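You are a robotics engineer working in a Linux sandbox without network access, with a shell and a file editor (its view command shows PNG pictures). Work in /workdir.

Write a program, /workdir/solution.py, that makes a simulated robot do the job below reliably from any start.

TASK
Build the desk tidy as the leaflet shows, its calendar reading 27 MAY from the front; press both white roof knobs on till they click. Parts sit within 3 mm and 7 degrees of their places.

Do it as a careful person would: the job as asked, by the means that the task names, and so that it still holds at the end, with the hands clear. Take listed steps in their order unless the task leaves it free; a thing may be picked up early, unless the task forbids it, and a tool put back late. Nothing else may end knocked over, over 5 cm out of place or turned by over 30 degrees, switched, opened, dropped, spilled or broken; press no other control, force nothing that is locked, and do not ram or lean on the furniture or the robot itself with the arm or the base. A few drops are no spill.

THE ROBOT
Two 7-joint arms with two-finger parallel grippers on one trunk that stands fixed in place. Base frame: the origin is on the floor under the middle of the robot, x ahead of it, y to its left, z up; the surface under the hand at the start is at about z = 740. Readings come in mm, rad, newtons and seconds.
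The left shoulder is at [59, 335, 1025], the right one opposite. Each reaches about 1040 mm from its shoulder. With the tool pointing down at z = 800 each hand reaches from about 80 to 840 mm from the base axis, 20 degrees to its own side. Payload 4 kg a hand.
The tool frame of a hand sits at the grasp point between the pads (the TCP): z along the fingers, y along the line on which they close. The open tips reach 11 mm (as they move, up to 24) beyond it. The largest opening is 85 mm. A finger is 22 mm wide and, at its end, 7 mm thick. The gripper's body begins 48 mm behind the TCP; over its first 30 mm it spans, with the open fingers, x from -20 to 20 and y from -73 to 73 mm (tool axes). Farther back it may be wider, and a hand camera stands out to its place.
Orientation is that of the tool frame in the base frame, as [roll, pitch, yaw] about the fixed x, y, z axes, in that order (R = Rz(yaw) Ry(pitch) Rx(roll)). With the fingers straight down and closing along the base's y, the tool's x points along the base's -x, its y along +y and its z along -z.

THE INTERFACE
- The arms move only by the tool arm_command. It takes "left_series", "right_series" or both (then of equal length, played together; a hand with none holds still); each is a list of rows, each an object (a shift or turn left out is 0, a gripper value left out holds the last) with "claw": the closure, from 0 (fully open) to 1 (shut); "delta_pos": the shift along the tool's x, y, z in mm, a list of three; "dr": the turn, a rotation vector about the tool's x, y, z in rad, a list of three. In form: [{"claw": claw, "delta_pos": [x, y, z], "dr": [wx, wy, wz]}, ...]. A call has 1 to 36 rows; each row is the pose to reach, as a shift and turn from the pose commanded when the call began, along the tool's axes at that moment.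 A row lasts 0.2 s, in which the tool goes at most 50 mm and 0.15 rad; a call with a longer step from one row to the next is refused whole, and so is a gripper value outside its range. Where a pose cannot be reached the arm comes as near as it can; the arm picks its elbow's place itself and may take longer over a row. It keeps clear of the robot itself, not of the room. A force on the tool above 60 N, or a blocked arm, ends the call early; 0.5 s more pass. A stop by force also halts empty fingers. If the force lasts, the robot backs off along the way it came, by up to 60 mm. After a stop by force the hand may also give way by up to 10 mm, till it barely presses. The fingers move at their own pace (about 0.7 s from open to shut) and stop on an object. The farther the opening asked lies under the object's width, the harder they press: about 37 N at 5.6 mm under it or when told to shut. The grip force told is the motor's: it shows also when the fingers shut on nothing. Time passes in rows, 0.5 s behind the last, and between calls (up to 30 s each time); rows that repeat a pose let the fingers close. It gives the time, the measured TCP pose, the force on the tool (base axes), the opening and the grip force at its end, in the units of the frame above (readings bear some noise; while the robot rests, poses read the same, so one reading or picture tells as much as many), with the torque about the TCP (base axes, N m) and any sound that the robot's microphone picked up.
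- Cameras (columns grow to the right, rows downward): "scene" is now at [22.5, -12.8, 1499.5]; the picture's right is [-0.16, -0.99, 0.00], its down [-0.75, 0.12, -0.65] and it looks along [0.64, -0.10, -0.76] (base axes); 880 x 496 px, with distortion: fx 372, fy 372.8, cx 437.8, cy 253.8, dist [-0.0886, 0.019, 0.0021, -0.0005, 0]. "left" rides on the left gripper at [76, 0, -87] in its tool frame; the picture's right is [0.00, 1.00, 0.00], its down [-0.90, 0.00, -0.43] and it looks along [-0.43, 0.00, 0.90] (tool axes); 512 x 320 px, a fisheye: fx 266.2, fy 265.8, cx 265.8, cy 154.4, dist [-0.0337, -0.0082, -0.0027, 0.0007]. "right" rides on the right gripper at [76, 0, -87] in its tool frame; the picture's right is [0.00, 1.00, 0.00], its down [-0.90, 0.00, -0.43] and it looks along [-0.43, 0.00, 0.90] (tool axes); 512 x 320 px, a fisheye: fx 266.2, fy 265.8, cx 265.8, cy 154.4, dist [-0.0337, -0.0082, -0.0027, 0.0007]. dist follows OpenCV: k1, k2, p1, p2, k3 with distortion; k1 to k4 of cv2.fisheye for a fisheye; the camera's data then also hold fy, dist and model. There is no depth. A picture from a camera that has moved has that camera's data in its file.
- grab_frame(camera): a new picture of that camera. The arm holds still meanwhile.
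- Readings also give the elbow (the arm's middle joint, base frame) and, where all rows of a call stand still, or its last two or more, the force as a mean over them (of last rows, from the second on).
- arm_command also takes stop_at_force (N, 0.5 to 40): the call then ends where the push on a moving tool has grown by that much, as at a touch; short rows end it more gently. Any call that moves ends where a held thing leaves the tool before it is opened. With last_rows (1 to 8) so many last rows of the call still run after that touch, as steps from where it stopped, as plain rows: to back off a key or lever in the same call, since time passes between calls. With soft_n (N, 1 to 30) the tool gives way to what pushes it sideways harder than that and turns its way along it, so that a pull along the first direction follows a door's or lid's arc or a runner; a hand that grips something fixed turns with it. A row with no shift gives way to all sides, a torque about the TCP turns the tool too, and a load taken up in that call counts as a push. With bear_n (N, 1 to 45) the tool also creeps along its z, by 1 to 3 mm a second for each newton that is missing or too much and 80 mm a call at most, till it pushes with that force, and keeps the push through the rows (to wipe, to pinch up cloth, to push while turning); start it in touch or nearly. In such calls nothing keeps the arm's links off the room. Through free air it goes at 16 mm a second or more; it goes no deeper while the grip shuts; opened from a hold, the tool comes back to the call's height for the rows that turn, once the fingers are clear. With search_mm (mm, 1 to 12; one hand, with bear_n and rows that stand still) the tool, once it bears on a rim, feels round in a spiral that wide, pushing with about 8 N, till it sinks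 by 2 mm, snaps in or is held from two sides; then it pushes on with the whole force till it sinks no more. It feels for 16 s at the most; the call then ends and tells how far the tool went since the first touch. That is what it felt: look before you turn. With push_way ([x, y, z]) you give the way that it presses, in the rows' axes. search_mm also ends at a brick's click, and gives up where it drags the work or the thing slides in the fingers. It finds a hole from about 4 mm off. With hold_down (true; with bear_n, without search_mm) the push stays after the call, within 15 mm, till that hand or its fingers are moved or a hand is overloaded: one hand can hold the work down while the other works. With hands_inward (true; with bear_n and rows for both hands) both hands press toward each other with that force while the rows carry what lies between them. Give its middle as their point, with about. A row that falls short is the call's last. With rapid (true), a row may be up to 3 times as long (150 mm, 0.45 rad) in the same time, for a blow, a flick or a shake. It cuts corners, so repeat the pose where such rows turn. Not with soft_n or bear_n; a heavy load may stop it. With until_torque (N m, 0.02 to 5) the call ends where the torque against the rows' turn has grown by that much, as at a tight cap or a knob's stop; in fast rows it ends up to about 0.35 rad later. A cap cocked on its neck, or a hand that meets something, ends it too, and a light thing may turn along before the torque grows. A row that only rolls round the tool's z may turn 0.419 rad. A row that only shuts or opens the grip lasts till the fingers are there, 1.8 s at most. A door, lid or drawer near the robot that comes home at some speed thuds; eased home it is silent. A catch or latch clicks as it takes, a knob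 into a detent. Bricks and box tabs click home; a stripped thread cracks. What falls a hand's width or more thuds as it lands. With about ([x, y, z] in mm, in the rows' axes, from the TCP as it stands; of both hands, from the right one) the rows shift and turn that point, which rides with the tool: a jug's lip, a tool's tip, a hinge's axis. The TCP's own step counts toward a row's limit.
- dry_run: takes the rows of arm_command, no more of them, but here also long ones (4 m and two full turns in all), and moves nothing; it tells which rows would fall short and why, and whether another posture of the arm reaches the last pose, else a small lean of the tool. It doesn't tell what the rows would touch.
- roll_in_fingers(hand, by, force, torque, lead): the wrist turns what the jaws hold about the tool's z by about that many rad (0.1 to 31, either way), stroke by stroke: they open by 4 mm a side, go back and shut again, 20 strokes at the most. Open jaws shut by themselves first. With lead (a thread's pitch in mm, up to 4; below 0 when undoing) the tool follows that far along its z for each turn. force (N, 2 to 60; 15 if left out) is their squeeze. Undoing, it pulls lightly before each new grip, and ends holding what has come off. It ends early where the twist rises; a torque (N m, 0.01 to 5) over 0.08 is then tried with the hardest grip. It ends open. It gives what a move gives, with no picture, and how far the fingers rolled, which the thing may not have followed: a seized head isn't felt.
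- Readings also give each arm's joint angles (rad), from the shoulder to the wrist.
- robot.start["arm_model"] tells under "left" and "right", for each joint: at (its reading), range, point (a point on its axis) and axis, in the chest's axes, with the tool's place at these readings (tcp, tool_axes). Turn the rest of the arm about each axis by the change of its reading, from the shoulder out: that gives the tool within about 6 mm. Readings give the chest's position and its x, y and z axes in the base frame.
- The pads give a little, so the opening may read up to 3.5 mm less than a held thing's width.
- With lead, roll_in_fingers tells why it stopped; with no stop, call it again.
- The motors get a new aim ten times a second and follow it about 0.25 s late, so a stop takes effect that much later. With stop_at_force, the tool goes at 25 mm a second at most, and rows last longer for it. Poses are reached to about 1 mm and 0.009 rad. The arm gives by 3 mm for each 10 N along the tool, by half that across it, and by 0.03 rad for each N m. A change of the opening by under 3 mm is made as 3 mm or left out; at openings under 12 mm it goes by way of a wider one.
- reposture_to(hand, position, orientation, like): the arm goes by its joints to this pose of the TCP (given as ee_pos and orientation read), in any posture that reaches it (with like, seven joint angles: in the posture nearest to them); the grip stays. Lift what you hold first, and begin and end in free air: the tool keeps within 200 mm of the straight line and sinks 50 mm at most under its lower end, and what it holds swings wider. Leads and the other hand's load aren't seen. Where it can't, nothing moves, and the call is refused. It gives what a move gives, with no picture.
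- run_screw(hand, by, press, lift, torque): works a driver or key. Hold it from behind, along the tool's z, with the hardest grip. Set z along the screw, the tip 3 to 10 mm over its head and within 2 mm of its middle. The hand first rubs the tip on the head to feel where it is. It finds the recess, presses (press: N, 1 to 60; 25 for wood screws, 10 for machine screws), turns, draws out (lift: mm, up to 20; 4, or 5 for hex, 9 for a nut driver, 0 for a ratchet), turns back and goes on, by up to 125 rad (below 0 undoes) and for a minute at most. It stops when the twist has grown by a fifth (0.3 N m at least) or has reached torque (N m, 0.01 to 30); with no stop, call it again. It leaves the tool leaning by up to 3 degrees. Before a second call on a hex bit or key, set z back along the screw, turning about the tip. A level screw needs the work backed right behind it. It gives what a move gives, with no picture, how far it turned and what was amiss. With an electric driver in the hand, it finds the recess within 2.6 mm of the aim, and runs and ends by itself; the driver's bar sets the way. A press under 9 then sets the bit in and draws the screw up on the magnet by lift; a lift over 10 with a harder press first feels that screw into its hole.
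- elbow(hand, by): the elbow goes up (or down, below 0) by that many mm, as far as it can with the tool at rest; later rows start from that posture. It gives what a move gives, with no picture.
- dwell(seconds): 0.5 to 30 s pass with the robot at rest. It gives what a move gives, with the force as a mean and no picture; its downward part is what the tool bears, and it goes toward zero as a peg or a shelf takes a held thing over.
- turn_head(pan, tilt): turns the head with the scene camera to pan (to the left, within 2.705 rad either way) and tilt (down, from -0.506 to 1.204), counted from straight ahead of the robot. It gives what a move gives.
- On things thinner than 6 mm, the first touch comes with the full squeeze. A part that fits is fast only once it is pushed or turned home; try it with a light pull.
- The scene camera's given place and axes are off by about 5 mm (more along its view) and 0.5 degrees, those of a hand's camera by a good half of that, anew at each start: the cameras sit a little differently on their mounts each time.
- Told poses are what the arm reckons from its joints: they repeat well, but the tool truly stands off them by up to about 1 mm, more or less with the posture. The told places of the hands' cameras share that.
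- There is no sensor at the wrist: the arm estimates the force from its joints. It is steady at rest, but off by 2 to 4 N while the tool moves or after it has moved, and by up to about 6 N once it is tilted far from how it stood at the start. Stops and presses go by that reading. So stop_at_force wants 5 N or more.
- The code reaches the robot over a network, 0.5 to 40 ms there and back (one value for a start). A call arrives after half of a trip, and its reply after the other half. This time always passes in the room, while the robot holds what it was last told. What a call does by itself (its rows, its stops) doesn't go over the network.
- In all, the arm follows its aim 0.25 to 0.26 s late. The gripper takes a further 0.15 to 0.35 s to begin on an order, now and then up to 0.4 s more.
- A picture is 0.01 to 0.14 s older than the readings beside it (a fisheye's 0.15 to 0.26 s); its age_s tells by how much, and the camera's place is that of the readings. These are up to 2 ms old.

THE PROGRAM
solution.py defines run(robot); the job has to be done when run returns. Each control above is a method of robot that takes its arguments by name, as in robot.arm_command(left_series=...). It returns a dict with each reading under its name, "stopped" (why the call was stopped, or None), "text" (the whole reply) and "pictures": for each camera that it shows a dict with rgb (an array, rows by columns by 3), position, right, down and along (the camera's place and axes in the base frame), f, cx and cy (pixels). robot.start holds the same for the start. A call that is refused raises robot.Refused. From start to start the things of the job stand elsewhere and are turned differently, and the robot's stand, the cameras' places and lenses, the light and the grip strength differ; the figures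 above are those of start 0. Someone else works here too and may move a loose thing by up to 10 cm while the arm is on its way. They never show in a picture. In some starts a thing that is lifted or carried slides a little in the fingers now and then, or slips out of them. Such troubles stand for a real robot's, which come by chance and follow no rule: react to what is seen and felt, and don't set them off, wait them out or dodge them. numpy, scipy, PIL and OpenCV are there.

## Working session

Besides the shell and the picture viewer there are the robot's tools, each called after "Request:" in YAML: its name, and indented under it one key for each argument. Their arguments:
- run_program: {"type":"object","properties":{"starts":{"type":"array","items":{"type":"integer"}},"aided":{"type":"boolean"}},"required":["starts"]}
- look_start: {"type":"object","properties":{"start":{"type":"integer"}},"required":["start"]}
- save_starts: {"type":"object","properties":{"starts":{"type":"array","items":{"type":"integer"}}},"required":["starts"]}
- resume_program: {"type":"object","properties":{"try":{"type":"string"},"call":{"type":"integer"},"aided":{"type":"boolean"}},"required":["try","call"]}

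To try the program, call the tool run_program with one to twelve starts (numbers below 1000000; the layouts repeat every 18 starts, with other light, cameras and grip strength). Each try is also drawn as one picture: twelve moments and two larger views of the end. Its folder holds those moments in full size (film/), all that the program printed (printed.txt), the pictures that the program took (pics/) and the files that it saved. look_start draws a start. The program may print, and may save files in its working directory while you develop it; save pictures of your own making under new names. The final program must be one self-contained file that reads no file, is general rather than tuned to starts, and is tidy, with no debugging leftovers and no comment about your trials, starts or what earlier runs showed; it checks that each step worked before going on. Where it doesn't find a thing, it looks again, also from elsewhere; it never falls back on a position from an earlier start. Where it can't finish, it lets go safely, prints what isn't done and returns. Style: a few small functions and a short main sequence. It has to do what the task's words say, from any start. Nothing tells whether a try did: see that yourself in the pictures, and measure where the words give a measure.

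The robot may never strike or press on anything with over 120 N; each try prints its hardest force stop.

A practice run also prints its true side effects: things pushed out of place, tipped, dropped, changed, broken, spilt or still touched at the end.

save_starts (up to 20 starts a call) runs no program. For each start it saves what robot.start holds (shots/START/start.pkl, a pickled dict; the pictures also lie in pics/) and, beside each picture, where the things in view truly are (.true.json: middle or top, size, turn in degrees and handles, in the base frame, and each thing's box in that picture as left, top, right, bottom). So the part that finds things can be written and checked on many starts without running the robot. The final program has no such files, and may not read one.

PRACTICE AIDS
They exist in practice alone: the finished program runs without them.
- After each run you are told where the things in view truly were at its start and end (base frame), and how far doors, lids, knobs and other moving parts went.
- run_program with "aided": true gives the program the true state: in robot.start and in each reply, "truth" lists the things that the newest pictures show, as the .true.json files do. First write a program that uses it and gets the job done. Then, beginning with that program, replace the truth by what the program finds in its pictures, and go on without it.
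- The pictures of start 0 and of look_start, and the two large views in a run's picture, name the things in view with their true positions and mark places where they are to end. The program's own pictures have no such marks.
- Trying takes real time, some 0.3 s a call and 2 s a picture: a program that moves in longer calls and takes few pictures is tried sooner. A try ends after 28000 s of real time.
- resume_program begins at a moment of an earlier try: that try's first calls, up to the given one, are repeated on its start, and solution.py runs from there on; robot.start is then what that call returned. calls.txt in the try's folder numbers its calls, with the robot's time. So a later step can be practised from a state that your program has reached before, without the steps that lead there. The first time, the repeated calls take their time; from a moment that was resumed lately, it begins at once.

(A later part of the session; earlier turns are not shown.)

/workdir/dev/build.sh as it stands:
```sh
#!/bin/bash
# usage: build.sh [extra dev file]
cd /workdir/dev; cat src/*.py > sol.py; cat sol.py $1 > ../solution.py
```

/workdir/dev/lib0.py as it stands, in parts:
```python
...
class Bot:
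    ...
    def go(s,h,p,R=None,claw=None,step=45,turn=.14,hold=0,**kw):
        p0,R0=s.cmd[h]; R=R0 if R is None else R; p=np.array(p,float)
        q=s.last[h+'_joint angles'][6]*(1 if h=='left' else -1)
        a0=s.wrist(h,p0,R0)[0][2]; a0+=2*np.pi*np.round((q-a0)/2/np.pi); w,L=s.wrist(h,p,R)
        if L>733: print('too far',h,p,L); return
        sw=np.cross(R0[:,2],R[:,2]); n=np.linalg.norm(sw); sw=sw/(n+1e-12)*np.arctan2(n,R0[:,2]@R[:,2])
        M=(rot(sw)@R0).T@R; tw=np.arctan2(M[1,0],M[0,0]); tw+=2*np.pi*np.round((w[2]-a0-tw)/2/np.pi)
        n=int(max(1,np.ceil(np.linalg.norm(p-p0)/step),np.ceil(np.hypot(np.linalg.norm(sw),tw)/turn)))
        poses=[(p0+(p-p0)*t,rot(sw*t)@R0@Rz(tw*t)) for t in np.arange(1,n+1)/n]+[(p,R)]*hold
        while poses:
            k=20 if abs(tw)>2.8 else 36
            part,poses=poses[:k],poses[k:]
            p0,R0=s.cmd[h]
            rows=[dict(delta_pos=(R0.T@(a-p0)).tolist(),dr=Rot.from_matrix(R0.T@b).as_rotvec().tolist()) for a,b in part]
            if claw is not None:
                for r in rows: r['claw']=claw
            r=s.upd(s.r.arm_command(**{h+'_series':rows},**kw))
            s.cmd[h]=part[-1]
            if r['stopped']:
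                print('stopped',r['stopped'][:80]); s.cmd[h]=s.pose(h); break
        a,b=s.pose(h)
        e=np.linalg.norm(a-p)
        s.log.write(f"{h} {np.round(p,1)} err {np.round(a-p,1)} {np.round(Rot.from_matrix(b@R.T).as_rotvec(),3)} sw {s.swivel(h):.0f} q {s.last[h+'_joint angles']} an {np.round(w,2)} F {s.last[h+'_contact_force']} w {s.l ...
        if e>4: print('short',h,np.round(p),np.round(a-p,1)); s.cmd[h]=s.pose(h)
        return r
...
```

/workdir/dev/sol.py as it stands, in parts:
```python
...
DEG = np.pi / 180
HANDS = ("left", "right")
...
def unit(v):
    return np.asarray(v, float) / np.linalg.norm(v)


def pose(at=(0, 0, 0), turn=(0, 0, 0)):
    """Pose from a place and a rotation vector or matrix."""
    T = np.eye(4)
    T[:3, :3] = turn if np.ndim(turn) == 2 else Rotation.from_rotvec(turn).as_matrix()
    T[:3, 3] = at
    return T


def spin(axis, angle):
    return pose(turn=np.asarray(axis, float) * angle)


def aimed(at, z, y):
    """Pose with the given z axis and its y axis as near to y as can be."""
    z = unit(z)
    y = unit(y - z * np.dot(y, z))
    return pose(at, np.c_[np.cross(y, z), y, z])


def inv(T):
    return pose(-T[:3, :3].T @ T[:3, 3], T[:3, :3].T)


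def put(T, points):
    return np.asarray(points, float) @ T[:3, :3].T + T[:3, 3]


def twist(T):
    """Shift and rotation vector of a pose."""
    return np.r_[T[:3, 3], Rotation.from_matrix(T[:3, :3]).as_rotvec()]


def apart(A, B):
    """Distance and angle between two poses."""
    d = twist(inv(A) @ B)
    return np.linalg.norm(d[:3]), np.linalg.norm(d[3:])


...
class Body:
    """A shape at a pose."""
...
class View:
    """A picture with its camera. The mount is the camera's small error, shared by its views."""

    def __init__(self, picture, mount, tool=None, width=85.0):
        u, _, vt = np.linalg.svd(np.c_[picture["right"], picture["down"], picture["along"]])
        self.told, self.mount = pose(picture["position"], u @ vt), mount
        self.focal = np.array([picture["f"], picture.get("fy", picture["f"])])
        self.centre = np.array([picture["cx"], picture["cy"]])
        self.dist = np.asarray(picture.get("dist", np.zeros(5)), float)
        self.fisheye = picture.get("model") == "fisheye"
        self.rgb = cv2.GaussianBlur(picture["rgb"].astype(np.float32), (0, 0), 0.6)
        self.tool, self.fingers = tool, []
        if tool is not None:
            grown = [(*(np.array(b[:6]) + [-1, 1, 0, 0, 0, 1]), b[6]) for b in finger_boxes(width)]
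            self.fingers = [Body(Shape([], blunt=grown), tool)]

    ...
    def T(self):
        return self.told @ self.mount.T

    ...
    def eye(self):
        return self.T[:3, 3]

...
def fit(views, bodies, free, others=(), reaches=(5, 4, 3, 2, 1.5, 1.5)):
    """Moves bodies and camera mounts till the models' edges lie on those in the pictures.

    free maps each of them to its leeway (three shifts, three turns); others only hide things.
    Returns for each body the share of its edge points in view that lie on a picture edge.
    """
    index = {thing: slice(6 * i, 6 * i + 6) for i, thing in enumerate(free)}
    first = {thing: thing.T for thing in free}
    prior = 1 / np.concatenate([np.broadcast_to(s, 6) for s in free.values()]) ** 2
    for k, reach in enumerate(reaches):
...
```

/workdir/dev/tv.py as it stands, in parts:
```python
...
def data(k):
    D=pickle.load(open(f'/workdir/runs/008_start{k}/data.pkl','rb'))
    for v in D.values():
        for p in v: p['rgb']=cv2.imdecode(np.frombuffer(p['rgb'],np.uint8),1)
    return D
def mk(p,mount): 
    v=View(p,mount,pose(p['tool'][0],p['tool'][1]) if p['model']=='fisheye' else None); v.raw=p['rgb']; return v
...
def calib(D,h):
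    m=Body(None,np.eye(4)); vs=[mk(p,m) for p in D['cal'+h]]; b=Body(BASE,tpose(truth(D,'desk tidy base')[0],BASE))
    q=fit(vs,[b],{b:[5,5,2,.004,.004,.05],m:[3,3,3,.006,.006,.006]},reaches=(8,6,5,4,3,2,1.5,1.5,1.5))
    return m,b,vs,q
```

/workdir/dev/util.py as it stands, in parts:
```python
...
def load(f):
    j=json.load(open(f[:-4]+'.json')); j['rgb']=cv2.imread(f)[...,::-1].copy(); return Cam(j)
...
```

```bash
cd /workdir/dev; cat > t1.py <<'E'
from tv import *
CR=np.array([[0,1,0],[-.9026,0,-.4305],[-.4305,0,.9026]]).T
for k in [2,5]:
    D=data(k)
    for n,ps in D.items():
        if n=='scene': continue
        for p in ps:
            v=mk(p,None)
            print(k,n[:10].ljust(10),p['tool'][0],'d base',v.told[:3,3]-put(v.tool,[76.3,0,-86.1]),'rot tool',Rotation.from_matrix(v.tool[:3,:3].T@v.told[:3,:3]@CR.T).as_rotvec()*57.3)
s=pickle.load(open('../shots/2/start.pkl','rb'))
print(s['pictures']['left']['position'],s['left_ee_pos'],s['left_orientation'],s['pictures']['right']['position'],s['right_ee_pos'],s['right_orientation'])
print(s['text'][:1500])
E
python t1.py
```

```text
2 calleft    [594.3  15.3 890.1] d base [ 0.84  1.55 -0.1 ] rot tool [-0.04  0.03  0.05]
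2 calleft    [594.4  15.3 890.1] d base [ 1.03  1.27 -0.3 ] rot tool [ 0.09 -0.    0.09]
2 calleft    [594.5  16.5 890. ] d base [ 0.84  1.18 -0.25] rot tool [0.03 0.02 0.06]
2 calleft    [594.1  15.6 890.3] d base [ 1.03  1.49 -0.05] rot tool [-0.02  0.03  0.09]
2 calleft    [627.8  -3.8 871.1] d base [ 0.57  1.32 -0.2 ] rot tool [-0.01  0.01  0.01]
2 back       [723.5  42.6 894.2] d base [ 0.28  1.21 -0.44] rot tool [0.03 0.05 0.04]
2 rack       [605.9 283.7 927.4] d base [ 0.67  1.04 -0.37] rot tool [-0.    0.09  0.09]
2 rack       [539.4 289.6 894.8] d base [ 0.35  1.71 -0.69] rot tool [-0.05  0.03  0.06]
2 calright   [624.3 -74.8 889.8] d base [0.18 0.18 0.05] rot tool [ 0.03 -0.04  0.07]
2 calright   [624.5 -74.4 890.5] d base [0.25 0.34 0.25] rot tool [-0.04  0.02  0.03]
2 calright   [624.8 -74.5 890.7] d base [0.67 0.37 0.3 ] rot tool [-0.03 -0.    0.04]
2 calright   [624.7 -74.8 890.3] d base [0.57 0.22 0.45] rot tool [-0.01  0.03  0.01]
2 calright   [637.6 -68.2 863.2] d base [ 0.12 -0.36  0.2 ] rot tool [ 0.06  0.01 -0.01]
2 little dra [ 479.4 -114.9  848.1] d base [0.16 0.05 0.25] rot tool [-0.07  0.08  0.08]
2 calendar s [ 436.3 -283.6  853.4] d base [0.46 0.09 0.42] rot tool [0.03 0.   0.  ]
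2 green mont [ 771.4 -539.4  841.6] d base [ 0.19 -0.02  0.1 ] rot tool [-0.01 -0.01  0.07]
2 blue month [ 565.  -197.6  843.9] d base [ 0.03 -0.24  0.27] rot tool [0.01 0.07 0.06]
2 white mont [ 483.1 -503.6  841.6] d base [0.23 0.18 0.02] rot tool [ 0.01 -0.01  0.02]
2 pink date  [ 628.7 -332.6  860.3] d base [ 0.48  0.43 -0.04] rot tool [-0.03 -0.02  0.1 ]
5 calleft    [524.4 -80.9 889.8] d base [ 1.36 -0.6  -0.25] rot tool [-0.07  0.02  0.05]
5 calleft    [523.8 -81.5 889.3] d base [ 1.27 -0.54  0.11] rot tool [ 0.07  0.12 -0.04]
5 calleft    [524.  -80.4 889.8] d base [ 1.44 -1.14 -0.4 ] rot tool [ 0.15 -0.05  0.03]
5 calleft    [523.2 -81.2 889.1] d base [ 1.12 -0.92 -0.4 ] rot tool [ 0.02 -0.05  0.05]
5 calleft    [510.9 -69.3 878.1] d base [ 0.87 -0.85 -0.31] rot tool [-0.08  0.15  0.04]
5 back       [678.1 -47.7 894.8] d base [ 1.22 -0.92 -0.59] rot tool [0.1  0.01 0.08]
5 rack       [639.1 148.7 916.7] d base [ 1.16 -0.87 -0.49] rot tool [-0.   -0.02  0.03]
5 rack       [551.2 257.2 893.4] d base [ 1.12 -0.85 -0.63] rot tool [-0.02  0.01  0.09]
5 calright   [539.6 -95.5 889.7] d base [ 0.16 -0.54  0.15] rot tool [-0.14 -0.03  0.06]
5 calright   [540.1 -95.  889.2] d base [ 0.39 -0.48  0.  ] rot tool [-0.02  0.09  0.04]
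5 calright   [539.4 -95.2 889.4] d base [ 0.11 -0.39  0.3 ] rot tool [0.03 0.05 0.08]
5 calright   [539.5 -95.5 889.7] d base [ 0.02 -0.46  0.05] rot tool [ 0.04 -0.13 -0.04]
5 calright   [ 483.3 -122.5  862.9] d base [-0.21 -0.83  0.19] rot tool [-0.07  0.08  0.05]
5 little dra [ 509.4 -563.8  848.2] d base [-0.08 -0.33  0.15] rot tool [-0.02  0.04  0.08]
5 calendar s [ 632.5 -598.4  853. ] d base [-0.24 -0.3   0.02] rot tool [0.03 0.11 0.06]
5 green mont [ 493.5 -550.3  864.7] d base [-0.41 -0.48  0.25] rot tool [-0.04  0.01  0.03]
5 blue month [ 832.8 -294.4  842.2] d base [ 0.16 -0.49  0.13] rot tool [0.07 0.01 0.06]
5 white mont [ 832.6 -514.3  842.6] d base [-0.45 -0.64 -0.02] rot tool [0.04 0.12 0.09]
5 pink date  [ 429.7 -403.9  853. ] d base [-0.23 -0.76  0.08] rot tool [0.09 0.01 0.04]
[ 371.2  109.4 1139.7] [447.0, 108.0, 1054.1] [-3.14, 0.0, -3.14] [ 469.1 -310.2 1086.3] [545.0, -310.3, 999.8] [3.142, 0.0, 3.141]
time_s: 0.0
left_ee_pos: [447.0, 108.0, 1054.1]
left_orientation: [-3.14, 0.0, -3.14]
left_contact_force: [0.0, 0.0, 0.0]
left_wrist_torque: [0.0, 0.0, 0.0]
left_grip_width: 85.0
left_grasp_force: 0.1
left_joint angles: [0.049, 0.419, -0.719, 1.41, 0.274, 1.414, 2.374]
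left_elbow: [228.2, 329.0, 1411.0]
right_ee_pos: [545.0, -310.3, 999.8]
right_orientation: [3.142, 0.0, 3.141]
right_contact_force: [0.0, 0.0, 0.0]
right_wrist_torque: [0.0, 0.0, 0.0]
right_grip_width: 85.0
right_grasp_force: 0.2
right_joint angles: [-0.548, 0.688, -1.091, 1.393, 0.606, 1.417, 2.606]
right_elbow: [279.9, -474.0, 1354.1]
chest position: [-0.1, 0.1, 1024.6]
chest axes: [[1.0, 0.0004, 0.0], [-0.0004, 1.0, 0.0], [0.0, 0.0, 1.0]]
head pan, tilt: [-0.157, 0.881]
```

```bash
cd /workdir/dev; cat > src/30_arm.py <<'E'
# ---------------------------------------------------------------- the arms

UPPER_ARM, FOREARM, HAND = 420.8, 314.3, 309.5
JOINT_LOW = np.array([-2.9, -1.9, -3.0, 0.16, -1.75, -1.95, -2.8])
JOINT_HIGH = np.array([2.9, 1.9, 3.0, 2.42, 1.75, 1.95, 2.8])


def picture_pose(picture):
    u, _, vt = np.linalg.svd(np.c_[picture["right"], picture["down"], picture["along"]])
    return pose(picture["position"], u @ vt)


class Arm:
    """One arm with its gripper and camera."""

    def __init__(self, robot, name):
        self.robot, self.name = robot, name
        self.side = 1 if name == "left" else -1
        self.signs = np.array([-self.side, 1, self.side, 1, self.side, 1, self.side])
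        self.shoulder = np.array(robot.start["chest position"]) + [60, 330 * self.side, 0]
        self.read(robot.start)
        self.aim = self.T
        self.camera = inv(self.T) @ picture_pose(robot.start["pictures"][name])
        self.mount = Body(None, np.eye(4))

    def read(self, reply):
        turn = Rotation.from_euler("xyz", reply[self.name + "_orientation"]).as_matrix()
        self.T = pose(reply[self.name + "_ee_pos"], turn)
        self.q = np.array(reply[self.name + "_joint angles"]) * self.signs
        self.width = reply[self.name + "_grip_width"]
        self.force = np.array(reply[self.name + "_contact_force"])
        self.reply = reply
        return reply

    def posture(self, T):
        """Joint angles with the elbow up and clear of limits, or None."""
        d = T[:3, 3] - HAND * T[:3, 2] - self.shoulder
        span = np.linalg.norm(d)
        if not 200 < span < UPPER_ARM + FOREARM:
            return None
        bend = np.arccos((span ** 2 - UPPER_ARM ** 2 - FOREARM ** 2) / (2 * UPPER_ARM * FOREARM))
        lean = np.arccos(d[2] / span) - np.arcsin(FOREARM * np.sin(bend) / span)
        swing = np.arctan2(d[1], d[0])
        M = (inv(spin(Z, swing) @ spin(Y, lean + bend)) @ T)[:3, :3] * [-1, -1, 1]
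        s = 1 if M[0, 2] > 0 else -1
        q = np.array([swing, lean, 0, bend, np.arctan2(s * M[1, 2], s * M[0, 2]),
                      s * np.arccos(np.clip(M[2, 2], -1, 1)), np.arctan2(s * M[2, 1], -s * M[2, 0])])
        return q if (q > JOINT_LOW).all() and (q < JOINT_HIGH).all() and abs(q[5]) > 0.25 else None

    def tool_at(self, q):
        T = pose(self.shoulder)
        for axis, angle, length in zip((Z, Y, Z, Y, Z, Y, Z), q, (0, UPPER_ARM, 0, FOREARM, 0, HAND, 0)):
            T = T @ spin(axis, angle) @ pose(Z * length)
        return T @ spin(Z, np.pi)

    def strain(self, T):
        """How awkward a pose is for this arm; infinite if it is out of reach."""
        q = self.posture(T)
        if q is None:
            return np.inf
        over = np.maximum([0.6 - q[3], q[3] - 2.1, abs(q[4]) - 0.6, 0.7 - q[5], q[5] - 1.7, abs(q[6]) - 1.8], 0)
        return over @ [4, 3, 1, 2, 4, 1] + 0.1 * abs(q[6])

    def jump(self, T):
        """Goes by the joints, through free air."""
        self.read(self.robot.reposture_to(hand=self.name, position=T[:3, 3].tolist(),
                                          orientation=Rotation.from_matrix(T[:3, :3]).as_euler("xyz").tolist(),
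                                          like=(self.posture(T) * self.signs).tolist()))
        self.aim = self.T if self.reply["stopped"] else T

    def move(self, *poses, step=30.0, width=None, **options):
        """Goes straight from pose to pose; returns whether the last one was reached without a stop."""
        path = [self.aim]
        for T in poses:
            A, d = path[-1], twist(inv(path[-1]) @ T)
            n = int(max(np.linalg.norm(d[:3]) / step, np.linalg.norm(d[3:]) / 0.1)) + 1
            path += [A @ pose(d[:3] * k / n, d[3:] * k / n) for k in range(1, n + 1)]
        claw = {} if width is None else {"claw": float(np.clip(1 - width / 85, 0, 1))}
        for i in range(1, len(path), 36):
            shifts = [twist(inv(self.aim) @ T).tolist() for T in path[i:i + 36]]
            rows = [{"delta_pos": d[:3], "dr": d[3:], **claw} for d in shifts]
            self.read(self.robot.arm_command(**{self.name + "_series": rows}, **options))
            self.aim = self.T if self.reply["stopped"] else path[i + len(rows) - 1]
            if self.reply["stopped"]:
                return False
        return True

    def grip(self, width):
        self.move(self.aim, width=width)

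    def look(self):
        self.robot.dwell(seconds=0.5)
        picture = self.read(self.robot.grab_frame(camera=self.name))["pictures"][self.name]
        return View(picture, self.T @ self.camera, self.mount, self.T, self.width)


E
python - <<'E'
s=open('src/20_vision.py').read()
s=s.replace('''    def __init__(self, picture, mount, tool=None, width=85.0):
        u, _, vt = np.linalg.svd(np.c_[picture["right"], picture["down"], picture["along"]])
        self.told, self.mount = pose(picture["position"], u @ vt), mount
''','''    def __init__(self, picture, told, mount, tool=None, width=85.0):
        self.told, self.mount = told, mount
''')
open('src/20_vision.py','w').write(s)
E
cat > x1.py <<'E'
import pickle
np.set_printoptions(precision=2,suppress=True,linewidth=200)
def run(robot):
    A={h:Arm(robot,h) for h in HANDS}; D={}; L=open('log.txt','w')
    def log(*a): print(*a,file=L,flush=True)
    def err(a,T): return np.r_[a.T[:3,3]-T[:3,3],Rotation.from_matrix(a.T[:3,:3]@T[:3,:3].T).as_rotvec()*1000]
    def jump(a,T):
        t=a.read(robot.dwell(seconds=.5))['time_s'] if 0 else a.reply['time_s']; q0=a.q
        try: a.jump(T)
        except robot.Refused as e: log('refused',e); return
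        log('jump',a.name,T[:3,3],'dt %.1f dq %.2f'%(a.reply['time_s']-t,abs(a.q-q0).max()),err(a,T),'q',a.q,'want',a.posture(T),a.reply['stopped'])
    def shot(a,k,wait=True):
        if wait: robot.dwell(seconds=.5)
        r=a.read(robot.grab_frame(camera=a.name)); p=dict(r['pictures'][a.name]); p['tool']=(a.T[:3,3],a.T[:3,:3]); p['truth']=r['truth']; p['camera']=a.camera; p['hand']=a.name; p['q']=a.q; D.setdefault(k,[]).append(p)
    def park(a): jump(a,aimed([210,410*a.side,1050],-Z,-Y))
    def lookpose(a,P,d,az,el,zmin=860):
        "az: direction from target to the eye, el: angle off vertical"
        e=np.array([np.cos(az)*np.sin(el),np.sin(az)*np.sin(el),np.cos(el)]); best=(np.inf,None)
        for r in np.arange(0,6.28,.2):
            T=aimed(P+d*e,-e,np.array([np.cos(r),np.sin(r),0]))@inv(a.camera)
            W=T[:3,3]-HAND*T[:3,2]
            if T[2,3]<zmin or W[1]<-500 or W[2]<950 or T[1,3]<-500: continue
            best=min(best,(a.strain(T)+2*(1+T[2,2]),T),key=lambda x:x[0])
        return best
    for h in ('right','left'): park(A[h])
    robot.turn_head(pan=-.05,tilt=.9); r=robot.grab_frame(camera='scene'); p=dict(r['pictures']['scene']); p['truth']=r['truth']; D['scene']=[p]
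    th={}
    for t in r['truth']: th.setdefault(t['name'],[]).append(t)
    c=np.array(th['desk tidy base'][0]['centre'])
    for h in HANDS:
        a=A[h]; u=c-a.shoulder; az0=np.arctan2(u[1],u[0])
        got=0
        for az,el,d,rolls in [(0,0,250,[-1.9,0,1.9]),(180,25,220,[0,1.2]),(110,35,260,[-1]),(-110,35,260,[1]),(180,0,200,[0])]:
            for ro in rolls:
                e=put(spin(Z,az0+az*DEG)@spin(Y,el*DEG),Z); best=(np.inf,None)
                for off in (0,20,40,60,90):
                  for r in np.arange(0,6.28,.2):
                    e2=unit(e*d-off*unit(u*[1,1,0]))
                    T=aimed(c+d*e2,-e2,np.array([np.cos(r),np.sin(r),0]))@inv(a.camera); q=a.posture(T)
                    if q is not None and T[2,3]>860: best=min(best,(a.strain(T)*.3+abs(q[6]-ro)+off/100,T),key=lambda x:x[0])
                if best[1] is None: log('no pose',az,el,ro); continue
                jump(a,best[1])
                if got<2: shot(a,'early'+h,False)
                shot(a,'cal'+h); got+=1
        if h=='left':
            T=aimed(a.shoulder+[450,-100,-100],-Z,-Y); jump(a,T)
            for i in range(3): a.move(a.aim); log('stay',err(a,T))
            for i in range(6): a.move(a.aim@inv(a.T)@T); log('fix',err(a,T),'vs aim',err(a,a.aim))
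            for i in range(8): T=pose(-3*Z)@T; a.move(pose(-3*Z)@a.aim); log('down3',err(a,T),a.force)
            for i in range(3): T=pose(-15*Z)@T; a.move(pose(-15*Z)@a.aim,stop_at_force=10); log('down15f',err(a,T),a.force,a.reply['time_s'])
            for i in range(4): T=pose(20*Z)@T; a.move(pose(20*Z)@a.aim); log('up20',err(a,T),a.force,a.reply['time_s'])
            for i in range(6): T=pose(.5*X)@T; a.move(pose(.5*X)@a.aim); log('x.5',err(a,T),a.force)
            for w in (40,20,12,9,0,85): a.grip(w); log('grip',w,a.width,err(a,T),a.reply['time_s']); (w in(0,20,85)) and shot(a,'fingers')
            fp=sorted(th['front panel'],key=lambda t:-t['centre'][1]); R=spin(Z,th['end wall'][0]['yaw']*DEG)
            P=np.array(fp[1]['centre'])+put(R,[85,0,-10])
            for az in (180,-120,120,-70):
                s,T=lookpose(a,P,190,az*DEG,35*DEG,865)
                if T is not None: jump(a,T); shot(a,'flower')
        else:
            targets=[(n,np.array(th[n][0]['centre'])) for n in ('little drawer','calendar shelf') if n in th]
            b=np.array(th['tidy back wall'][0]['centre']); targets.append(('roof',np.array([b[0]-10,b[1]-260,750])))
            for n,P in targets:
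                for az,el in ((180,10),(180,45),(100,40),(-120,35)):
                    s,T=lookpose(a,P,170,az*DEG,el*DEG,800)
                    if T is not None:
                        U=pose(Z*90)@a.aim
                        if a.posture(U) is not None and a.aim[2,3]<880: jump(a,U)
                        jump(a,T); shot(a,n)
            a.move(pose([-40,0,100])@a.aim)
        park(a)
    for v in D.values():
        for p in v: p['rgb']=cv2.imencode('.png',p['rgb'])[1].tobytes()
    pickle.dump(D,open('data.pkl','wb'))
E
./build.sh x1.py; python - <<'E'
import sys; sys.path.insert(0,'/workdir/dev')
from sol import *
import pickle
class R: start=pickle.load(open('/workdir/shots/2/start.pkl','rb'))
for h in HANDS:
    a=Arm(R,h); print(a.q,a.posture(a.T),apart(a.tool_at(a.q),a.T)); T=aimed([500,100,900],[.3,.2,-1],-Y); print(apart(a.tool_at(a.posture(T)),T),a.strain(T))
for k in range(18):
    import json,glob
    t=json.load(open(glob.glob(f'/workdir/shots/{k}/pics/*scene*.true.json')[0]))['things']; d={x['name']:x for x in t}
    print(k,[(n[:6],[int(v) for v in d[n]['centre'][:2]],int(d[n]['yaw'])) for n in ('desk tidy base','tidy back wall','little drawer','calendar shelf') if n in d])
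E
```

```text
[-0.049  0.419 -0.719  1.41   0.274  1.414  2.374] [-5.19939375e-01  3.32340531e-01  0.00000000e+00  1.42656536e+00
 -1.40593153e-03  1.38189347e+00  2.62032409e+00] (np.float64(8.333645816207358), np.float64(0.0016263954330654473))
(np.float64(3.0212691549237007e-13), np.float64(2.4541741497595816e-16)) 0.10086977969992027
[-0.548  0.688  1.091  1.393 -0.606  1.417 -2.606] None (np.float64(12.842327013275396), np.float64(0.0017201095818398168))
(np.float64(1.1368683772161603e-13), np.float64(4.580576658551763e-16)) 0.17430316624742148
0 [('desk t', [582, -36], 154), ('tidy b', [788, -48], -88), ('little', [474, -411], 178), ('calend', [436, -309], 172)]
1 [('desk t', [472, -4], 5), ('tidy b', [668, -60], -87), ('little', [752, -423], -97), ('calend', [323, -364], -10)]
2 [('desk t', [695, -43], -89), ('tidy b', [790, 13], -91), ('little', [514, -97], -12), ('calend', [475, -279], 91)]
3 [('desk t', [602, 74], -90), ('tidy b', [716, 79], -95), ('little', [671, -153], 175), ('calend', [412, -374], 108)]
4 [('desk t', [624, 13], -81), ('tidy b', [786, 60], -78), ('little', [458, 14], -85), ('calend', [861, -344], 125)]
5 [('desk t', [540, -95], -130), ('tidy b', [740, -86], -88), ('little', [544, -582], -173), ('calend', [667, -615], 6)]
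6 [('desk t', [576, -10], -167), ('tidy b', [822, 31], -84), ('little', [953, -305], 175), ('calend', [831, -474], 97)]
7 [('desk t', [479, 92], -177), ('tidy b', [687, 47], -93), ('little', [567, -213], -82), ('calend', [513, -37], -161)]
8 [('desk t', [472, 38], -138), ('tidy b', [728, 64], -88), ('little', [627, -247], -155), ('calend', [498, -447], -11)]
9 [('desk t', [551, 13], -90), ('tidy b', [662, -5], -95), ('little', [373, -62], 46), ('calend', [845, -238], -82)]
10 [('desk t', [360, 64], 12), ('tidy b', [666, -59], -67), ('little', [683, -483], -25), ('calend', [491, -82], -6)]
11 [('desk t', [449, 39], 11), ('tidy b', [725, -15], -91), ('little', [887, -513], -25), ('calend', [664, -470], -8)]
12 [('desk t', [572, -19], -30), ('tidy b', [809, 41], -81), ('little', [751, -388], -20), ('calend', [560, -210], -133)]
13 [('desk t', [629, 85], 93), ('tidy b', [763, 77], -89), ('little', [717, -461], 2), ('calend', [490, -256], -7)]
14 [('desk t', [455, 4], -87), ('tidy b', [690, 98], -94), ('little', [564, 67], 158), ('calend', [622, -414], -1)]
15 [('desk t', [565, 50], -180), ('tidy b', [758, -19], -82), ('little', [466, -162], -173), ('calend', [657, -548], 118)]
16 [('desk t', [452, 224], 59), ('tidy b', [792, 80], -86), ('little', [678, -252], 28), ('calend', [478, -206], 10)]
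17 [('desk t', [560, -65], 167), ('tidy b', [783, 0], -87), ('little', [824, -485], -95), ('calend', [746, -364], 31)]
```

Request:
run_program:
  starts: [2,3,7,12]
  aided: true

```text
start 2: the program crashed; ended at 21 s after 6 calls; force stops 0; side effects: none; picture: runs/009_start2/film.png
truly, at the start (base frame, mm): desk tidy base middle [695.0, -43.0, 746.0], turned -89.0 degrees; tidy back wall middle [790.0, 13.0, 783.0], turned -91.0 degrees; tall inner wall middle [682.0, 284.0, 798.0], turned -93.0 degrees; tall inner wall middle [677.0, 157.0, 798.0], turned -93.0 degrees; end wall middle [686.0, 374.0, 783.0], turned -93.0 degrees; end wall middle [681.0, 242.0, 783.0], turned -93.0 degrees; front panel middle [593.0, 348.0, 779.0], turned 87.0 degrees; front panel middle [589.0, 248.0, 779.0], turned -93.0 degrees; pen divider middle [679.0, 199.0, 779.0], turned -93.0 degrees; pen divider middle [685.0, 330.0, 779.0], turned -93.0 degrees; little drawer middle [514.0, -97.0, 752.0], turned -12.0 degrees; calendar shelf middle [475.0, -279.0, 757.0], turned 91.0 degrees; green month bar middle [817.0, -557.0, 746.0], turned 126.0 degrees; blue month bar middle [458.0, 51.0, 746.0], turned -124.0 degrees; white month bar middle [518.0, -518.0, 746.0], turned -154.0 degrees; pink date cube middle [667.0, -332.0, 764.0], turned -174.0 degrees
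truly, at the end (base frame, mm): desk tidy base middle [695.0, -43.0, 746.0], turned -89.0 degrees; tidy back wall middle [790.0, 13.0, 783.0], turned -91.0 degrees; tall inner wall middle [682.0, 284.0, 798.0], turned -93.0 degrees; tall inner wall middle [677.0, 157.0, 798.0], turned -93.0 degrees; end wall middle [686.0, 374.0, 783.0], turned -93.0 degrees; end wall middle [681.0, 242.0, 783.0], turned -93.0 degrees; front panel middle [593.0, 348.0, 779.0], turned 87.0 degrees; front panel middle [589.0, 248.0, 779.0], turned -93.0 degrees; pen divider middle [679.0, 199.0, 779.0], turned -93.0 degrees; pen divider middle [685.0, 330.0, 779.0], turned -93.0 degrees; little drawer middle [514.0, -97.0, 752.0], turned -12.0 degrees; calendar shelf middle [475.0, -279.0, 757.0], turned 91.0 degrees; green month bar middle [817.0, -557.0, 746.0], turned 126.0 degrees; blue month bar middle [458.0, 51.0, 746.0], turned -124.0 degrees; white month bar middle [518.0, -518.0, 746.0], turned -154.0 degrees; pink date cube middle [667.0, -332.0, 764.0], turned -174.0 degrees
Traceback (most recent call last):
  File "solution.py", line 462, in run
    if got<2: shot(a,'early'+h,False)
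              ~~~~^^^^^^^^^^^^^^^^^^^
  File "solution.py", line 433, in shot
    r=a.read(robot.grab_frame(camera=a.name)); p=dict(r['pictures'][a.name]); p['tool']=(a.T[:3,3],a.T[:3,:3]); p['truth']=r['truth']; p['camera']=a.camera; p['hand']=a.name; p['q']=a.q; D.setdefault(k,[]).append(p)
  File "solution.py", line 350, in read
    turn = Rotation.from_euler("xyz", reply[self.name + "_orientation"]).as_matrix()
                                      ~~~~~^^^^^^^^^^^^^^^^^^^^^^^^^^^^
KeyError: 'left_orientation'

start 3: the program crashed; ended at 21 s after 6 calls; force stops 0; side effects: none; picture: runs/009_start3/film.png
truly, at the start (base frame, mm): desk tidy base middle [602.0, 74.0, 746.0], turned -90.0 degrees; tidy back wall middle [716.0, 79.0, 783.0], turned -95.0 degrees; tall inner wall middle [567.0, 413.0, 798.0], turned -81.0 degrees; tall inner wall middle [587.0, 288.0, 798.0], turned -81.0 degrees; end wall middle [552.0, 503.0, 783.0], turned -81.0 degrees; end wall middle [574.0, 372.0, 783.0], turned -81.0 degrees; front panel middle [466.0, 457.0, 779.0], turned 99.0 degrees; front panel middle [483.0, 359.0, 779.0], turned -81.0 degrees; pen divider middle [581.0, 329.0, 779.0], turned -81.0 degrees; pen divider middle [559.0, 459.0, 779.0], turned -81.0 degrees; little drawer middle [671.0, -153.0, 758.0], turned 175.0 degrees; calendar shelf middle [412.0, -374.0, 757.0], turned 108.0 degrees; green month bar middle [557.0, -419.0, 746.0], turned -64.0 degrees; blue month bar middle [429.0, 63.0, 746.0], turned -2.0 degrees; white month bar middle [328.0, -174.0, 746.0], turned 72.0 degrees; pink date cube middle [622.0, -324.0, 764.0], turned 151.0 degrees
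truly, at the end (base frame, mm): desk tidy base middle [602.0, 74.0, 746.0], turned -90.0 degrees; tidy back wall middle [716.0, 79.0, 783.0], turned -95.0 degrees; tall inner wall middle [567.0, 413.0, 798.0], turned -81.0 degrees; tall inner wall middle [587.0, 288.0, 798.0], turned -81.0 degrees; end wall middle [552.0, 503.0, 783.0], turned -81.0 degrees; end wall middle [574.0, 372.0, 783.0], turned -81.0 degrees; front panel middle [466.0, 457.0, 779.0], turned 99.0 degrees; front panel middle [483.0, 359.0, 779.0], turned -81.0 degrees; pen divider middle [581.0, 329.0, 779.0], turned -81.0 degrees; pen divider middle [559.0, 459.0, 779.0], turned -81.0 degrees; little drawer middle [671.0, -153.0, 758.0], turned 175.0 degrees; calendar shelf middle [412.0, -374.0, 757.0], turned 108.0 degrees; green month bar middle [557.0, -419.0, 746.0], turned -64.0 degrees; blue month bar middle [429.0, 63.0, 746.0], turned -2.0 degrees; white month bar middle [328.0, -174.0, 746.0], turned 72.0 degrees; pink date cube middle [622.0, -324.0, 764.0], turned 151.0 degrees
Traceback (most recent call last):
  File "solution.py", line 462, in run
    if got<2: shot(a,'early'+h,False)
              ~~~~^^^^^^^^^^^^^^^^^^^
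  File "solution.py", line 433, in shot
    r=a.read(robot.grab_frame(camera=a.name)); p=dict(r['pictures'][a.name]); p['tool']=(a.T[:3,3],a.T[:3,:3]); p['truth']=r['truth']; p['camera']=a.camera; p['hand']=a.name; p['q']=a.q; D.setdefault(k,[]).append(p)
  File "solution.py", line 350, in read
    turn = Rotation.from_euler("xyz", reply[self.name + "_orientation"]).as_matrix()
                                      ~~~~~^^^^^^^^^^^^^^^^^^^^^^^^^^^^
KeyError: 'left_orientation'

start 7: the program crashed; ended at 22 s after 6 calls; force stops 0; side effects: none; picture: runs/009_start7/film.png
truly, at the start (base frame, mm): desk tidy base middle [479.0, 92.0, 746.0], turned -177.0 degrees; tidy back wall middle [687.0, 47.0, 783.0], turned -93.0 degrees; tall inner wall middle [593.0, 407.0, 798.0], turned -64.0 degrees; tall inner wall middle [649.0, 293.0, 798.0], turned -64.0 degrees; end wall middle [554.0, 488.0, 783.0], turned -64.0 degrees; end wall middle [611.0, 370.0, 783.0], turned -64.0 degrees; front panel middle [484.0, 420.0, 779.0], turned 116.0 degrees; front panel middle [528.0, 330.0, 779.0], turned -64.0 degrees; pen divider middle [630.0, 330.0, 779.0], turned -64.0 degrees; pen divider middle [573.0, 449.0, 779.0], turned -64.0 degrees; little drawer middle [567.0, -213.0, 758.0], turned -82.0 degrees; calendar shelf middle [513.0, -37.0, 757.0], turned -161.0 degrees; green month bar middle [500.0, -470.0, 746.0], turned 113.0 degrees; blue month bar middle [531.0, -137.0, 752.0], turned -1.0 degrees; white month bar middle [725.0, -264.0, 749.0], turned -4.0 degrees; pink date cube middle [416.0, -337.0, 761.0], turned 34.0 degrees
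truly, at the end (base frame, mm): desk tidy base middle [479.0, 92.0, 746.0], turned -177.0 degrees; tidy back wall middle [687.0, 47.0, 783.0], turned -93.0 degrees; tall inner wall middle [593.0, 407.0, 798.0], turned -64.0 degrees; tall inner wall middle [649.0, 293.0, 798.0], turned -64.0 degrees; end wall middle [554.0, 488.0, 783.0], turned -64.0 degrees; end wall middle [611.0, 370.0, 783.0], turned -64.0 degrees; front panel middle [484.0, 420.0, 779.0], turned 116.0 degrees; front panel middle [528.0, 330.0, 779.0], turned -64.0 degrees; pen divider middle [630.0, 330.0, 779.0], turned -64.0 degrees; pen divider middle [573.0, 449.0, 779.0], turned -64.0 degrees; little drawer middle [567.0, -213.0, 758.0], turned -82.0 degrees; calendar shelf middle [513.0, -37.0, 757.0], turned -161.0 degrees; green month bar middle [500.0, -470.0, 746.0], turned 113.0 degrees; blue month bar middle [531.0, -137.0, 752.0], turned -1.0 degrees; white month bar middle [725.0, -264.0, 749.0], turned -4.0 degrees; pink date cube middle [416.0, -337.0, 761.0], turned 34.0 degrees
Traceback (most recent call last):
  File "solution.py", line 462, in run
    if got<2: shot(a,'early'+h,False)
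              ~~~~^^^^^^^^^^^^^^^^^^^
  File "solution.py", line 433, in shot
    r=a.read(robot.grab_frame(camera=a.name)); p=dict(r['pictures'][a.name]); p['tool']=(a.T[:3,3],a.T[:3,:3]); p['truth']=r['truth']; p['camera']=a.camera; p['hand']=a.name; p['q']=a.q; D.setdefault(k,[]).append(p)
  File "solution.py", line 350, in read
    turn = Rotation.from_euler("xyz", reply[self.name + "_orientation"]).as_matrix()
                                      ~~~~~^^^^^^^^^^^^^^^^^^^^^^^^^^^^
KeyError: 'left_orientation'

start 12: the program crashed; ended at 22 s after 6 calls; force stops 0; side effects: none; picture: runs/009_start12/film.png
truly, at the start (base frame, mm): desk tidy base middle [572.0, -19.0, 746.0], turned -30.0 degrees; tidy back wall middle [809.0, 41.0, 783.0], turned -81.0 degrees; tall inner wall middle [684.0, 307.0, 798.0], turned -89.0 degrees; tall inner wall middle [686.0, 181.0, 798.0], turned -89.0 degrees; end wall middle [682.0, 398.0, 783.0], turned -89.0 degrees; end wall middle [685.0, 266.0, 783.0], turned -89.0 degrees; front panel middle [590.0, 365.0, 779.0], turned 91.0 degrees; front panel middle [593.0, 265.0, 779.0], turned -89.0 degrees; pen divider middle [686.0, 222.0, 779.0], turned -89.0 degrees; pen divider middle [683.0, 354.0, 779.0], turned -89.0 degrees; little drawer middle [751.0, -388.0, 758.0], turned -20.0 degrees; calendar shelf middle [560.0, -210.0, 757.0], turned -133.0 degrees; green month bar middle [668.0, -377.0, 752.0], turned -52.0 degrees; blue month bar middle [445.0, -353.0, 746.0], turned -146.0 degrees; white month bar middle [541.0, -392.0, 746.0], turned -121.0 degrees; pink date cube middle [754.0, -573.0, 758.0], turned 32.0 degrees
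truly, at the end (base frame, mm): desk tidy base middle [572.0, -19.0, 746.0], turned -30.0 degrees; tidy back wall middle [809.0, 41.0, 783.0], turned -81.0 degrees; tall inner wall middle [684.0, 307.0, 798.0], turned -89.0 degrees; tall inner wall middle [686.0, 181.0, 798.0], turned -89.0 degrees; end wall middle [682.0, 398.0, 783.0], turned -89.0 degrees; end wall middle [685.0, 266.0, 783.0], turned -89.0 degrees; front panel middle [590.0, 365.0, 779.0], turned 91.0 degrees; front panel middle [593.0, 265.0, 779.0], turned -89.0 degrees; pen divider middle [686.0, 222.0, 779.0], turned -89.0 degrees; pen divider middle [683.0, 354.0, 779.0], turned -89.0 degrees; little drawer middle [751.0, -388.0, 758.0], turned -20.0 degrees; calendar shelf middle [560.0, -210.0, 757.0], turned -133.0 degrees; green month bar middle [668.0, -377.0, 752.0], turned -52.0 degrees; blue month bar middle [445.0, -353.0, 746.0], turned -146.0 degrees; white month bar middle [541.0, -392.0, 746.0], turned -121.0 degrees; pink date cube middle [754.0, -573.0, 758.0], turned 32.0 degrees
Traceback (most recent call last):
  File "solution.py", line 462, in run
    if got<2: shot(a,'early'+h,False)
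              ~~~~^^^^^^^^^^^^^^^^^^^
  File "solution.py", line 433, in shot
    r=a.read(robot.grab_frame(camera=a.name)); p=dict(r['pictures'][a.name]); p['tool']=(a.T[:3,3],a.T[:3,:3]); p['truth']=r['truth']; p['camera']=a.camera; p['hand']=a.name; p['q']=a.q; D.setdefault(k,[]).append(p)
  File "solution.py", line 350, in read
    turn = Rotation.from_euler("xyz", reply[self.name + "_orientation"]).as_matrix()
                                      ~~~~~^^^^^^^^^^^^^^^^^^^^^^^^^^^^
KeyError: 'left_orientation'
```

```bash
cd /workdir/dev; python - <<'E'
s=open('src/30_arm.py').read()
s=s.replace('''        self.robot.dwell(seconds=0.5)
        picture = self.read(self.robot.grab_frame(camera=self.name))["pictures"][self.name]
''','''        self.read(self.robot.dwell(seconds=0.5))
        picture = self.robot.grab_frame(camera=self.name)["pictures"][self.name]
''')
open('src/30_arm.py','w').write(s)
s=open('x1.py').read()
s=s.replace("if wait: robot.dwell(seconds=.5)","if wait: a.read(robot.dwell(seconds=.5))").replace("r=a.read(robot.grab_frame(camera=a.name))","r=robot.grab_frame(camera=a.name)")
open('x1.py','w').write(s)
E
./build.sh x1.py; cat ../runs/009_start2/log.txt; cat ../runs/009_start2/calls.txt
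```

```text
jump right [ 210. -410. 1050.] dt 6.8 dq 2.10 [ 0.1   0.3  -0.2  -0.59  2.    2.  ] q [-0.52 -0.33  0.01  2.11  0.    1.37 -0.51] want [-0.49 -0.33  0.    2.11  0.    1.37 -0.49] None
jump left [ 210.  410. 1050.] dt 12.9 dq 1.88 [0.3  0.1  0.3  3.59 2.   2.  ] q [ 0.51 -0.33 -0.01  2.1   0.    1.37  0.5 ] want [ 0.49 -0.33  0.    2.11  0.    1.37  0.49] None
jump left [663.77 -60.33 885.09] dt 8.2 dq 2.21 [ 0.03  0.43 -0.09  3.32 -0.26  3.03] q [-0.77  1.13  0.03  0.58  0.45  1.4  -1.71] want [-0.77  1.13  0.    0.58  0.47  1.4  -1.72] None
1 6.8 s reposture_to
2 12.9 s reposture_to
3 14.0 s turn_head
4 14.0 s grab_frame
5 21.1 s reposture_to
6 21.2 s grab_frame
```

Request:
run_program:
  starts: [2,3,7]
  aided: true

```text
start 2: the program ran to its end; ended at 257 s after 127 calls; force stops 0; side effects: none; picture: runs/010_start2/film.png
truly, at the start (base frame, mm): desk tidy base middle [695.0, -43.0, 746.0], turned -89.0 degrees; tidy back wall middle [790.0, 13.0, 783.0], turned -91.0 degrees; tall inner wall middle [682.0, 284.0, 798.0], turned -93.0 degrees; tall inner wall middle [677.0, 157.0, 798.0], turned -93.0 degrees; end wall middle [686.0, 374.0, 783.0], turned -93.0 degrees; end wall middle [681.0, 242.0, 783.0], turned -93.0 degrees; front panel middle [593.0, 348.0, 779.0], turned 87.0 degrees; front panel middle [589.0, 248.0, 779.0], turned -93.0 degrees; pen divider middle [679.0, 199.0, 779.0], turned -93.0 degrees; pen divider middle [685.0, 330.0, 779.0], turned -93.0 degrees; little drawer middle [514.0, -97.0, 752.0], turned -12.0 degrees; calendar shelf middle [475.0, -279.0, 757.0], turned 91.0 degrees; green month bar middle [817.0, -557.0, 746.0], turned 126.0 degrees; blue month bar middle [458.0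, 51.0, 746.0], turned -124.0 degrees; white month bar middle [518.0, -518.0, 746.0], turned -154.0 degrees; pink date cube middle [667.0, -332.0, 764.0], turned -174.0 degrees
truly, at the end (base frame, mm): desk tidy base middle [695.0, -43.0, 746.0], turned -89.0 degrees; tidy back wall middle [790.0, 13.0, 783.0], turned -91.0 degrees; tall inner wall middle [682.0, 284.0, 798.0], turned -93.0 degrees; tall inner wall middle [677.0, 157.0, 798.0], turned -93.0 degrees; end wall middle [686.0, 374.0, 783.0], turned -93.0 degrees; end wall middle [681.0, 242.0, 783.0], turned -93.0 degrees; front panel middle [593.0, 348.0, 779.0], turned 87.0 degrees; front panel middle [589.0, 248.0, 779.0], turned -93.0 degrees; pen divider middle [679.0, 199.0, 779.0], turned -93.0 degrees; pen divider middle [685.0, 330.0, 779.0], turned -93.0 degrees; little drawer middle [514.0, -97.0, 752.0], turned -12.0 degrees; calendar shelf middle [475.0, -279.0, 757.0], turned 91.0 degrees; green month bar middle [817.0, -557.0, 746.0], turned 126.0 degrees; blue month bar middle [458.0, 51.0, 746.0], turned -124.0 degrees; white month bar middle [518.0, -518.0, 746.0], turned -154.0 degrees; pink date cube middle [667.0, -332.0, 764.0], turned -174.0 degrees

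start 3: the program ran to its end; ended at 247 s after 122 calls; force stops 0; side effects: none; picture: runs/010_start3/film.png
truly, at the start (base frame, mm): desk tidy base middle [602.0, 74.0, 746.0], turned -90.0 degrees; tidy back wall middle [716.0, 79.0, 783.0], turned -95.0 degrees; tall inner wall middle [567.0, 413.0, 798.0], turned -81.0 degrees; tall inner wall middle [587.0, 288.0, 798.0], turned -81.0 degrees; end wall middle [552.0, 503.0, 783.0], turned -81.0 degrees; end wall middle [574.0, 372.0, 783.0], turned -81.0 degrees; front panel middle [466.0, 457.0, 779.0], turned 99.0 degrees; front panel middle [483.0, 359.0, 779.0], turned -81.0 degrees; pen divider middle [581.0, 329.0, 779.0], turned -81.0 degrees; pen divider middle [559.0, 459.0, 779.0], turned -81.0 degrees; little drawer middle [671.0, -153.0, 758.0], turned 175.0 degrees; calendar shelf middle [412.0, -374.0, 757.0], turned 108.0 degrees; green month bar middle [557.0, -419.0, 746.0], turned -64.0 degrees; blue month bar middle [429.0, 63.0, 746.0], turned -2.0 degrees; white month bar middle [328.0, -174.0, 746.0], turned 72.0 degrees; pink date cube middle [622.0, -324.0, 764.0], turned 151.0 degrees
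truly, at the end (base frame, mm): desk tidy base middle [602.0, 74.0, 746.0], turned -90.0 degrees; tidy back wall middle [716.0, 79.0, 783.0], turned -95.0 degrees; tall inner wall middle [567.0, 413.0, 798.0], turned -81.0 degrees; tall inner wall middle [587.0, 288.0, 798.0], turned -81.0 degrees; end wall middle [552.0, 503.0, 783.0], turned -81.0 degrees; end wall middle [574.0, 372.0, 783.0], turned -81.0 degrees; front panel middle [466.0, 457.0, 779.0], turned 99.0 degrees; front panel middle [483.0, 359.0, 779.0], turned -81.0 degrees; pen divider middle [581.0, 329.0, 779.0], turned -81.0 degrees; pen divider middle [559.0, 459.0, 779.0], turned -81.0 degrees; little drawer middle [671.0, -153.0, 758.0], turned 175.0 degrees; calendar shelf middle [412.0, -374.0, 757.0], turned 108.0 degrees; green month bar middle [557.0, -419.0, 746.0], turned -64.0 degrees; blue month bar middle [429.0, 63.0, 746.0], turned -2.0 degrees; white month bar middle [328.0, -174.0, 746.0], turned 72.0 degrees; pink date cube middle [622.0, -324.0, 764.0], turned 151.0 degrees

start 7: the program ran to its end; ended at 268 s after 130 calls; force stops 0; side effects: none; picture: runs/010_start7/film.png
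truly, at the start (base frame, mm): desk tidy base middle [479.0, 92.0, 746.0], turned -177.0 degrees; tidy back wall middle [687.0, 47.0, 783.0], turned -93.0 degrees; tall inner wall middle [593.0, 407.0, 798.0], turned -64.0 degrees; tall inner wall middle [649.0, 293.0, 798.0], turned -64.0 degrees; end wall middle [554.0, 488.0, 783.0], turned -64.0 degrees; end wall middle [611.0, 370.0, 783.0], turned -64.0 degrees; front panel middle [484.0, 420.0, 779.0], turned 116.0 degrees; front panel middle [528.0, 330.0, 779.0], turned -64.0 degrees; pen divider middle [630.0, 330.0, 779.0], turned -64.0 degrees; pen divider middle [573.0, 449.0, 779.0], turned -64.0 degrees; little drawer middle [567.0, -213.0, 758.0], turned -82.0 degrees; calendar shelf middle [513.0, -37.0, 757.0], turned -161.0 degrees; green month bar middle [500.0, -470.0, 746.0], turned 113.0 degrees; blue month bar middle [531.0, -137.0, 752.0], turned -1.0 degrees; white month bar middle [725.0, -264.0, 749.0], turned -4.0 degrees; pink date cube middle [416.0, -337.0, 761.0], turned 34.0 degrees
truly, at the end (base frame, mm): desk tidy base middle [479.0, 92.0, 746.0], turned -177.0 degrees; tidy back wall middle [687.0, 47.0, 783.0], turned -93.0 degrees; tall inner wall middle [593.0, 407.0, 798.0], turned -64.0 degrees; tall inner wall middle [649.0, 293.0, 798.0], turned -64.0 degrees; end wall middle [554.0, 488.0, 783.0], turned -64.0 degrees; end wall middle [611.0, 370.0, 783.0], turned -64.0 degrees; front panel middle [484.0, 420.0, 779.0], turned 116.0 degrees; front panel middle [528.0, 330.0, 779.0], turned -64.0 degrees; pen divider middle [630.0, 330.0, 779.0], turned -64.0 degrees; pen divider middle [573.0, 449.0, 779.0], turned -64.0 degrees; little drawer middle [567.0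, -213.0, 758.0], turned -82.0 degrees; calendar shelf middle [513.0, -37.0, 757.0], turned -161.0 degrees; green month bar middle [500.0, -470.0, 746.0], turned 113.0 degrees; blue month bar middle [531.0, -137.0, 752.0], turned -1.0 degrees; white month bar middle [725.0, -264.0, 749.0], turned -4.0 degrees; pink date cube middle [416.0, -337.0, 761.0], turned 34.0 degrees
```

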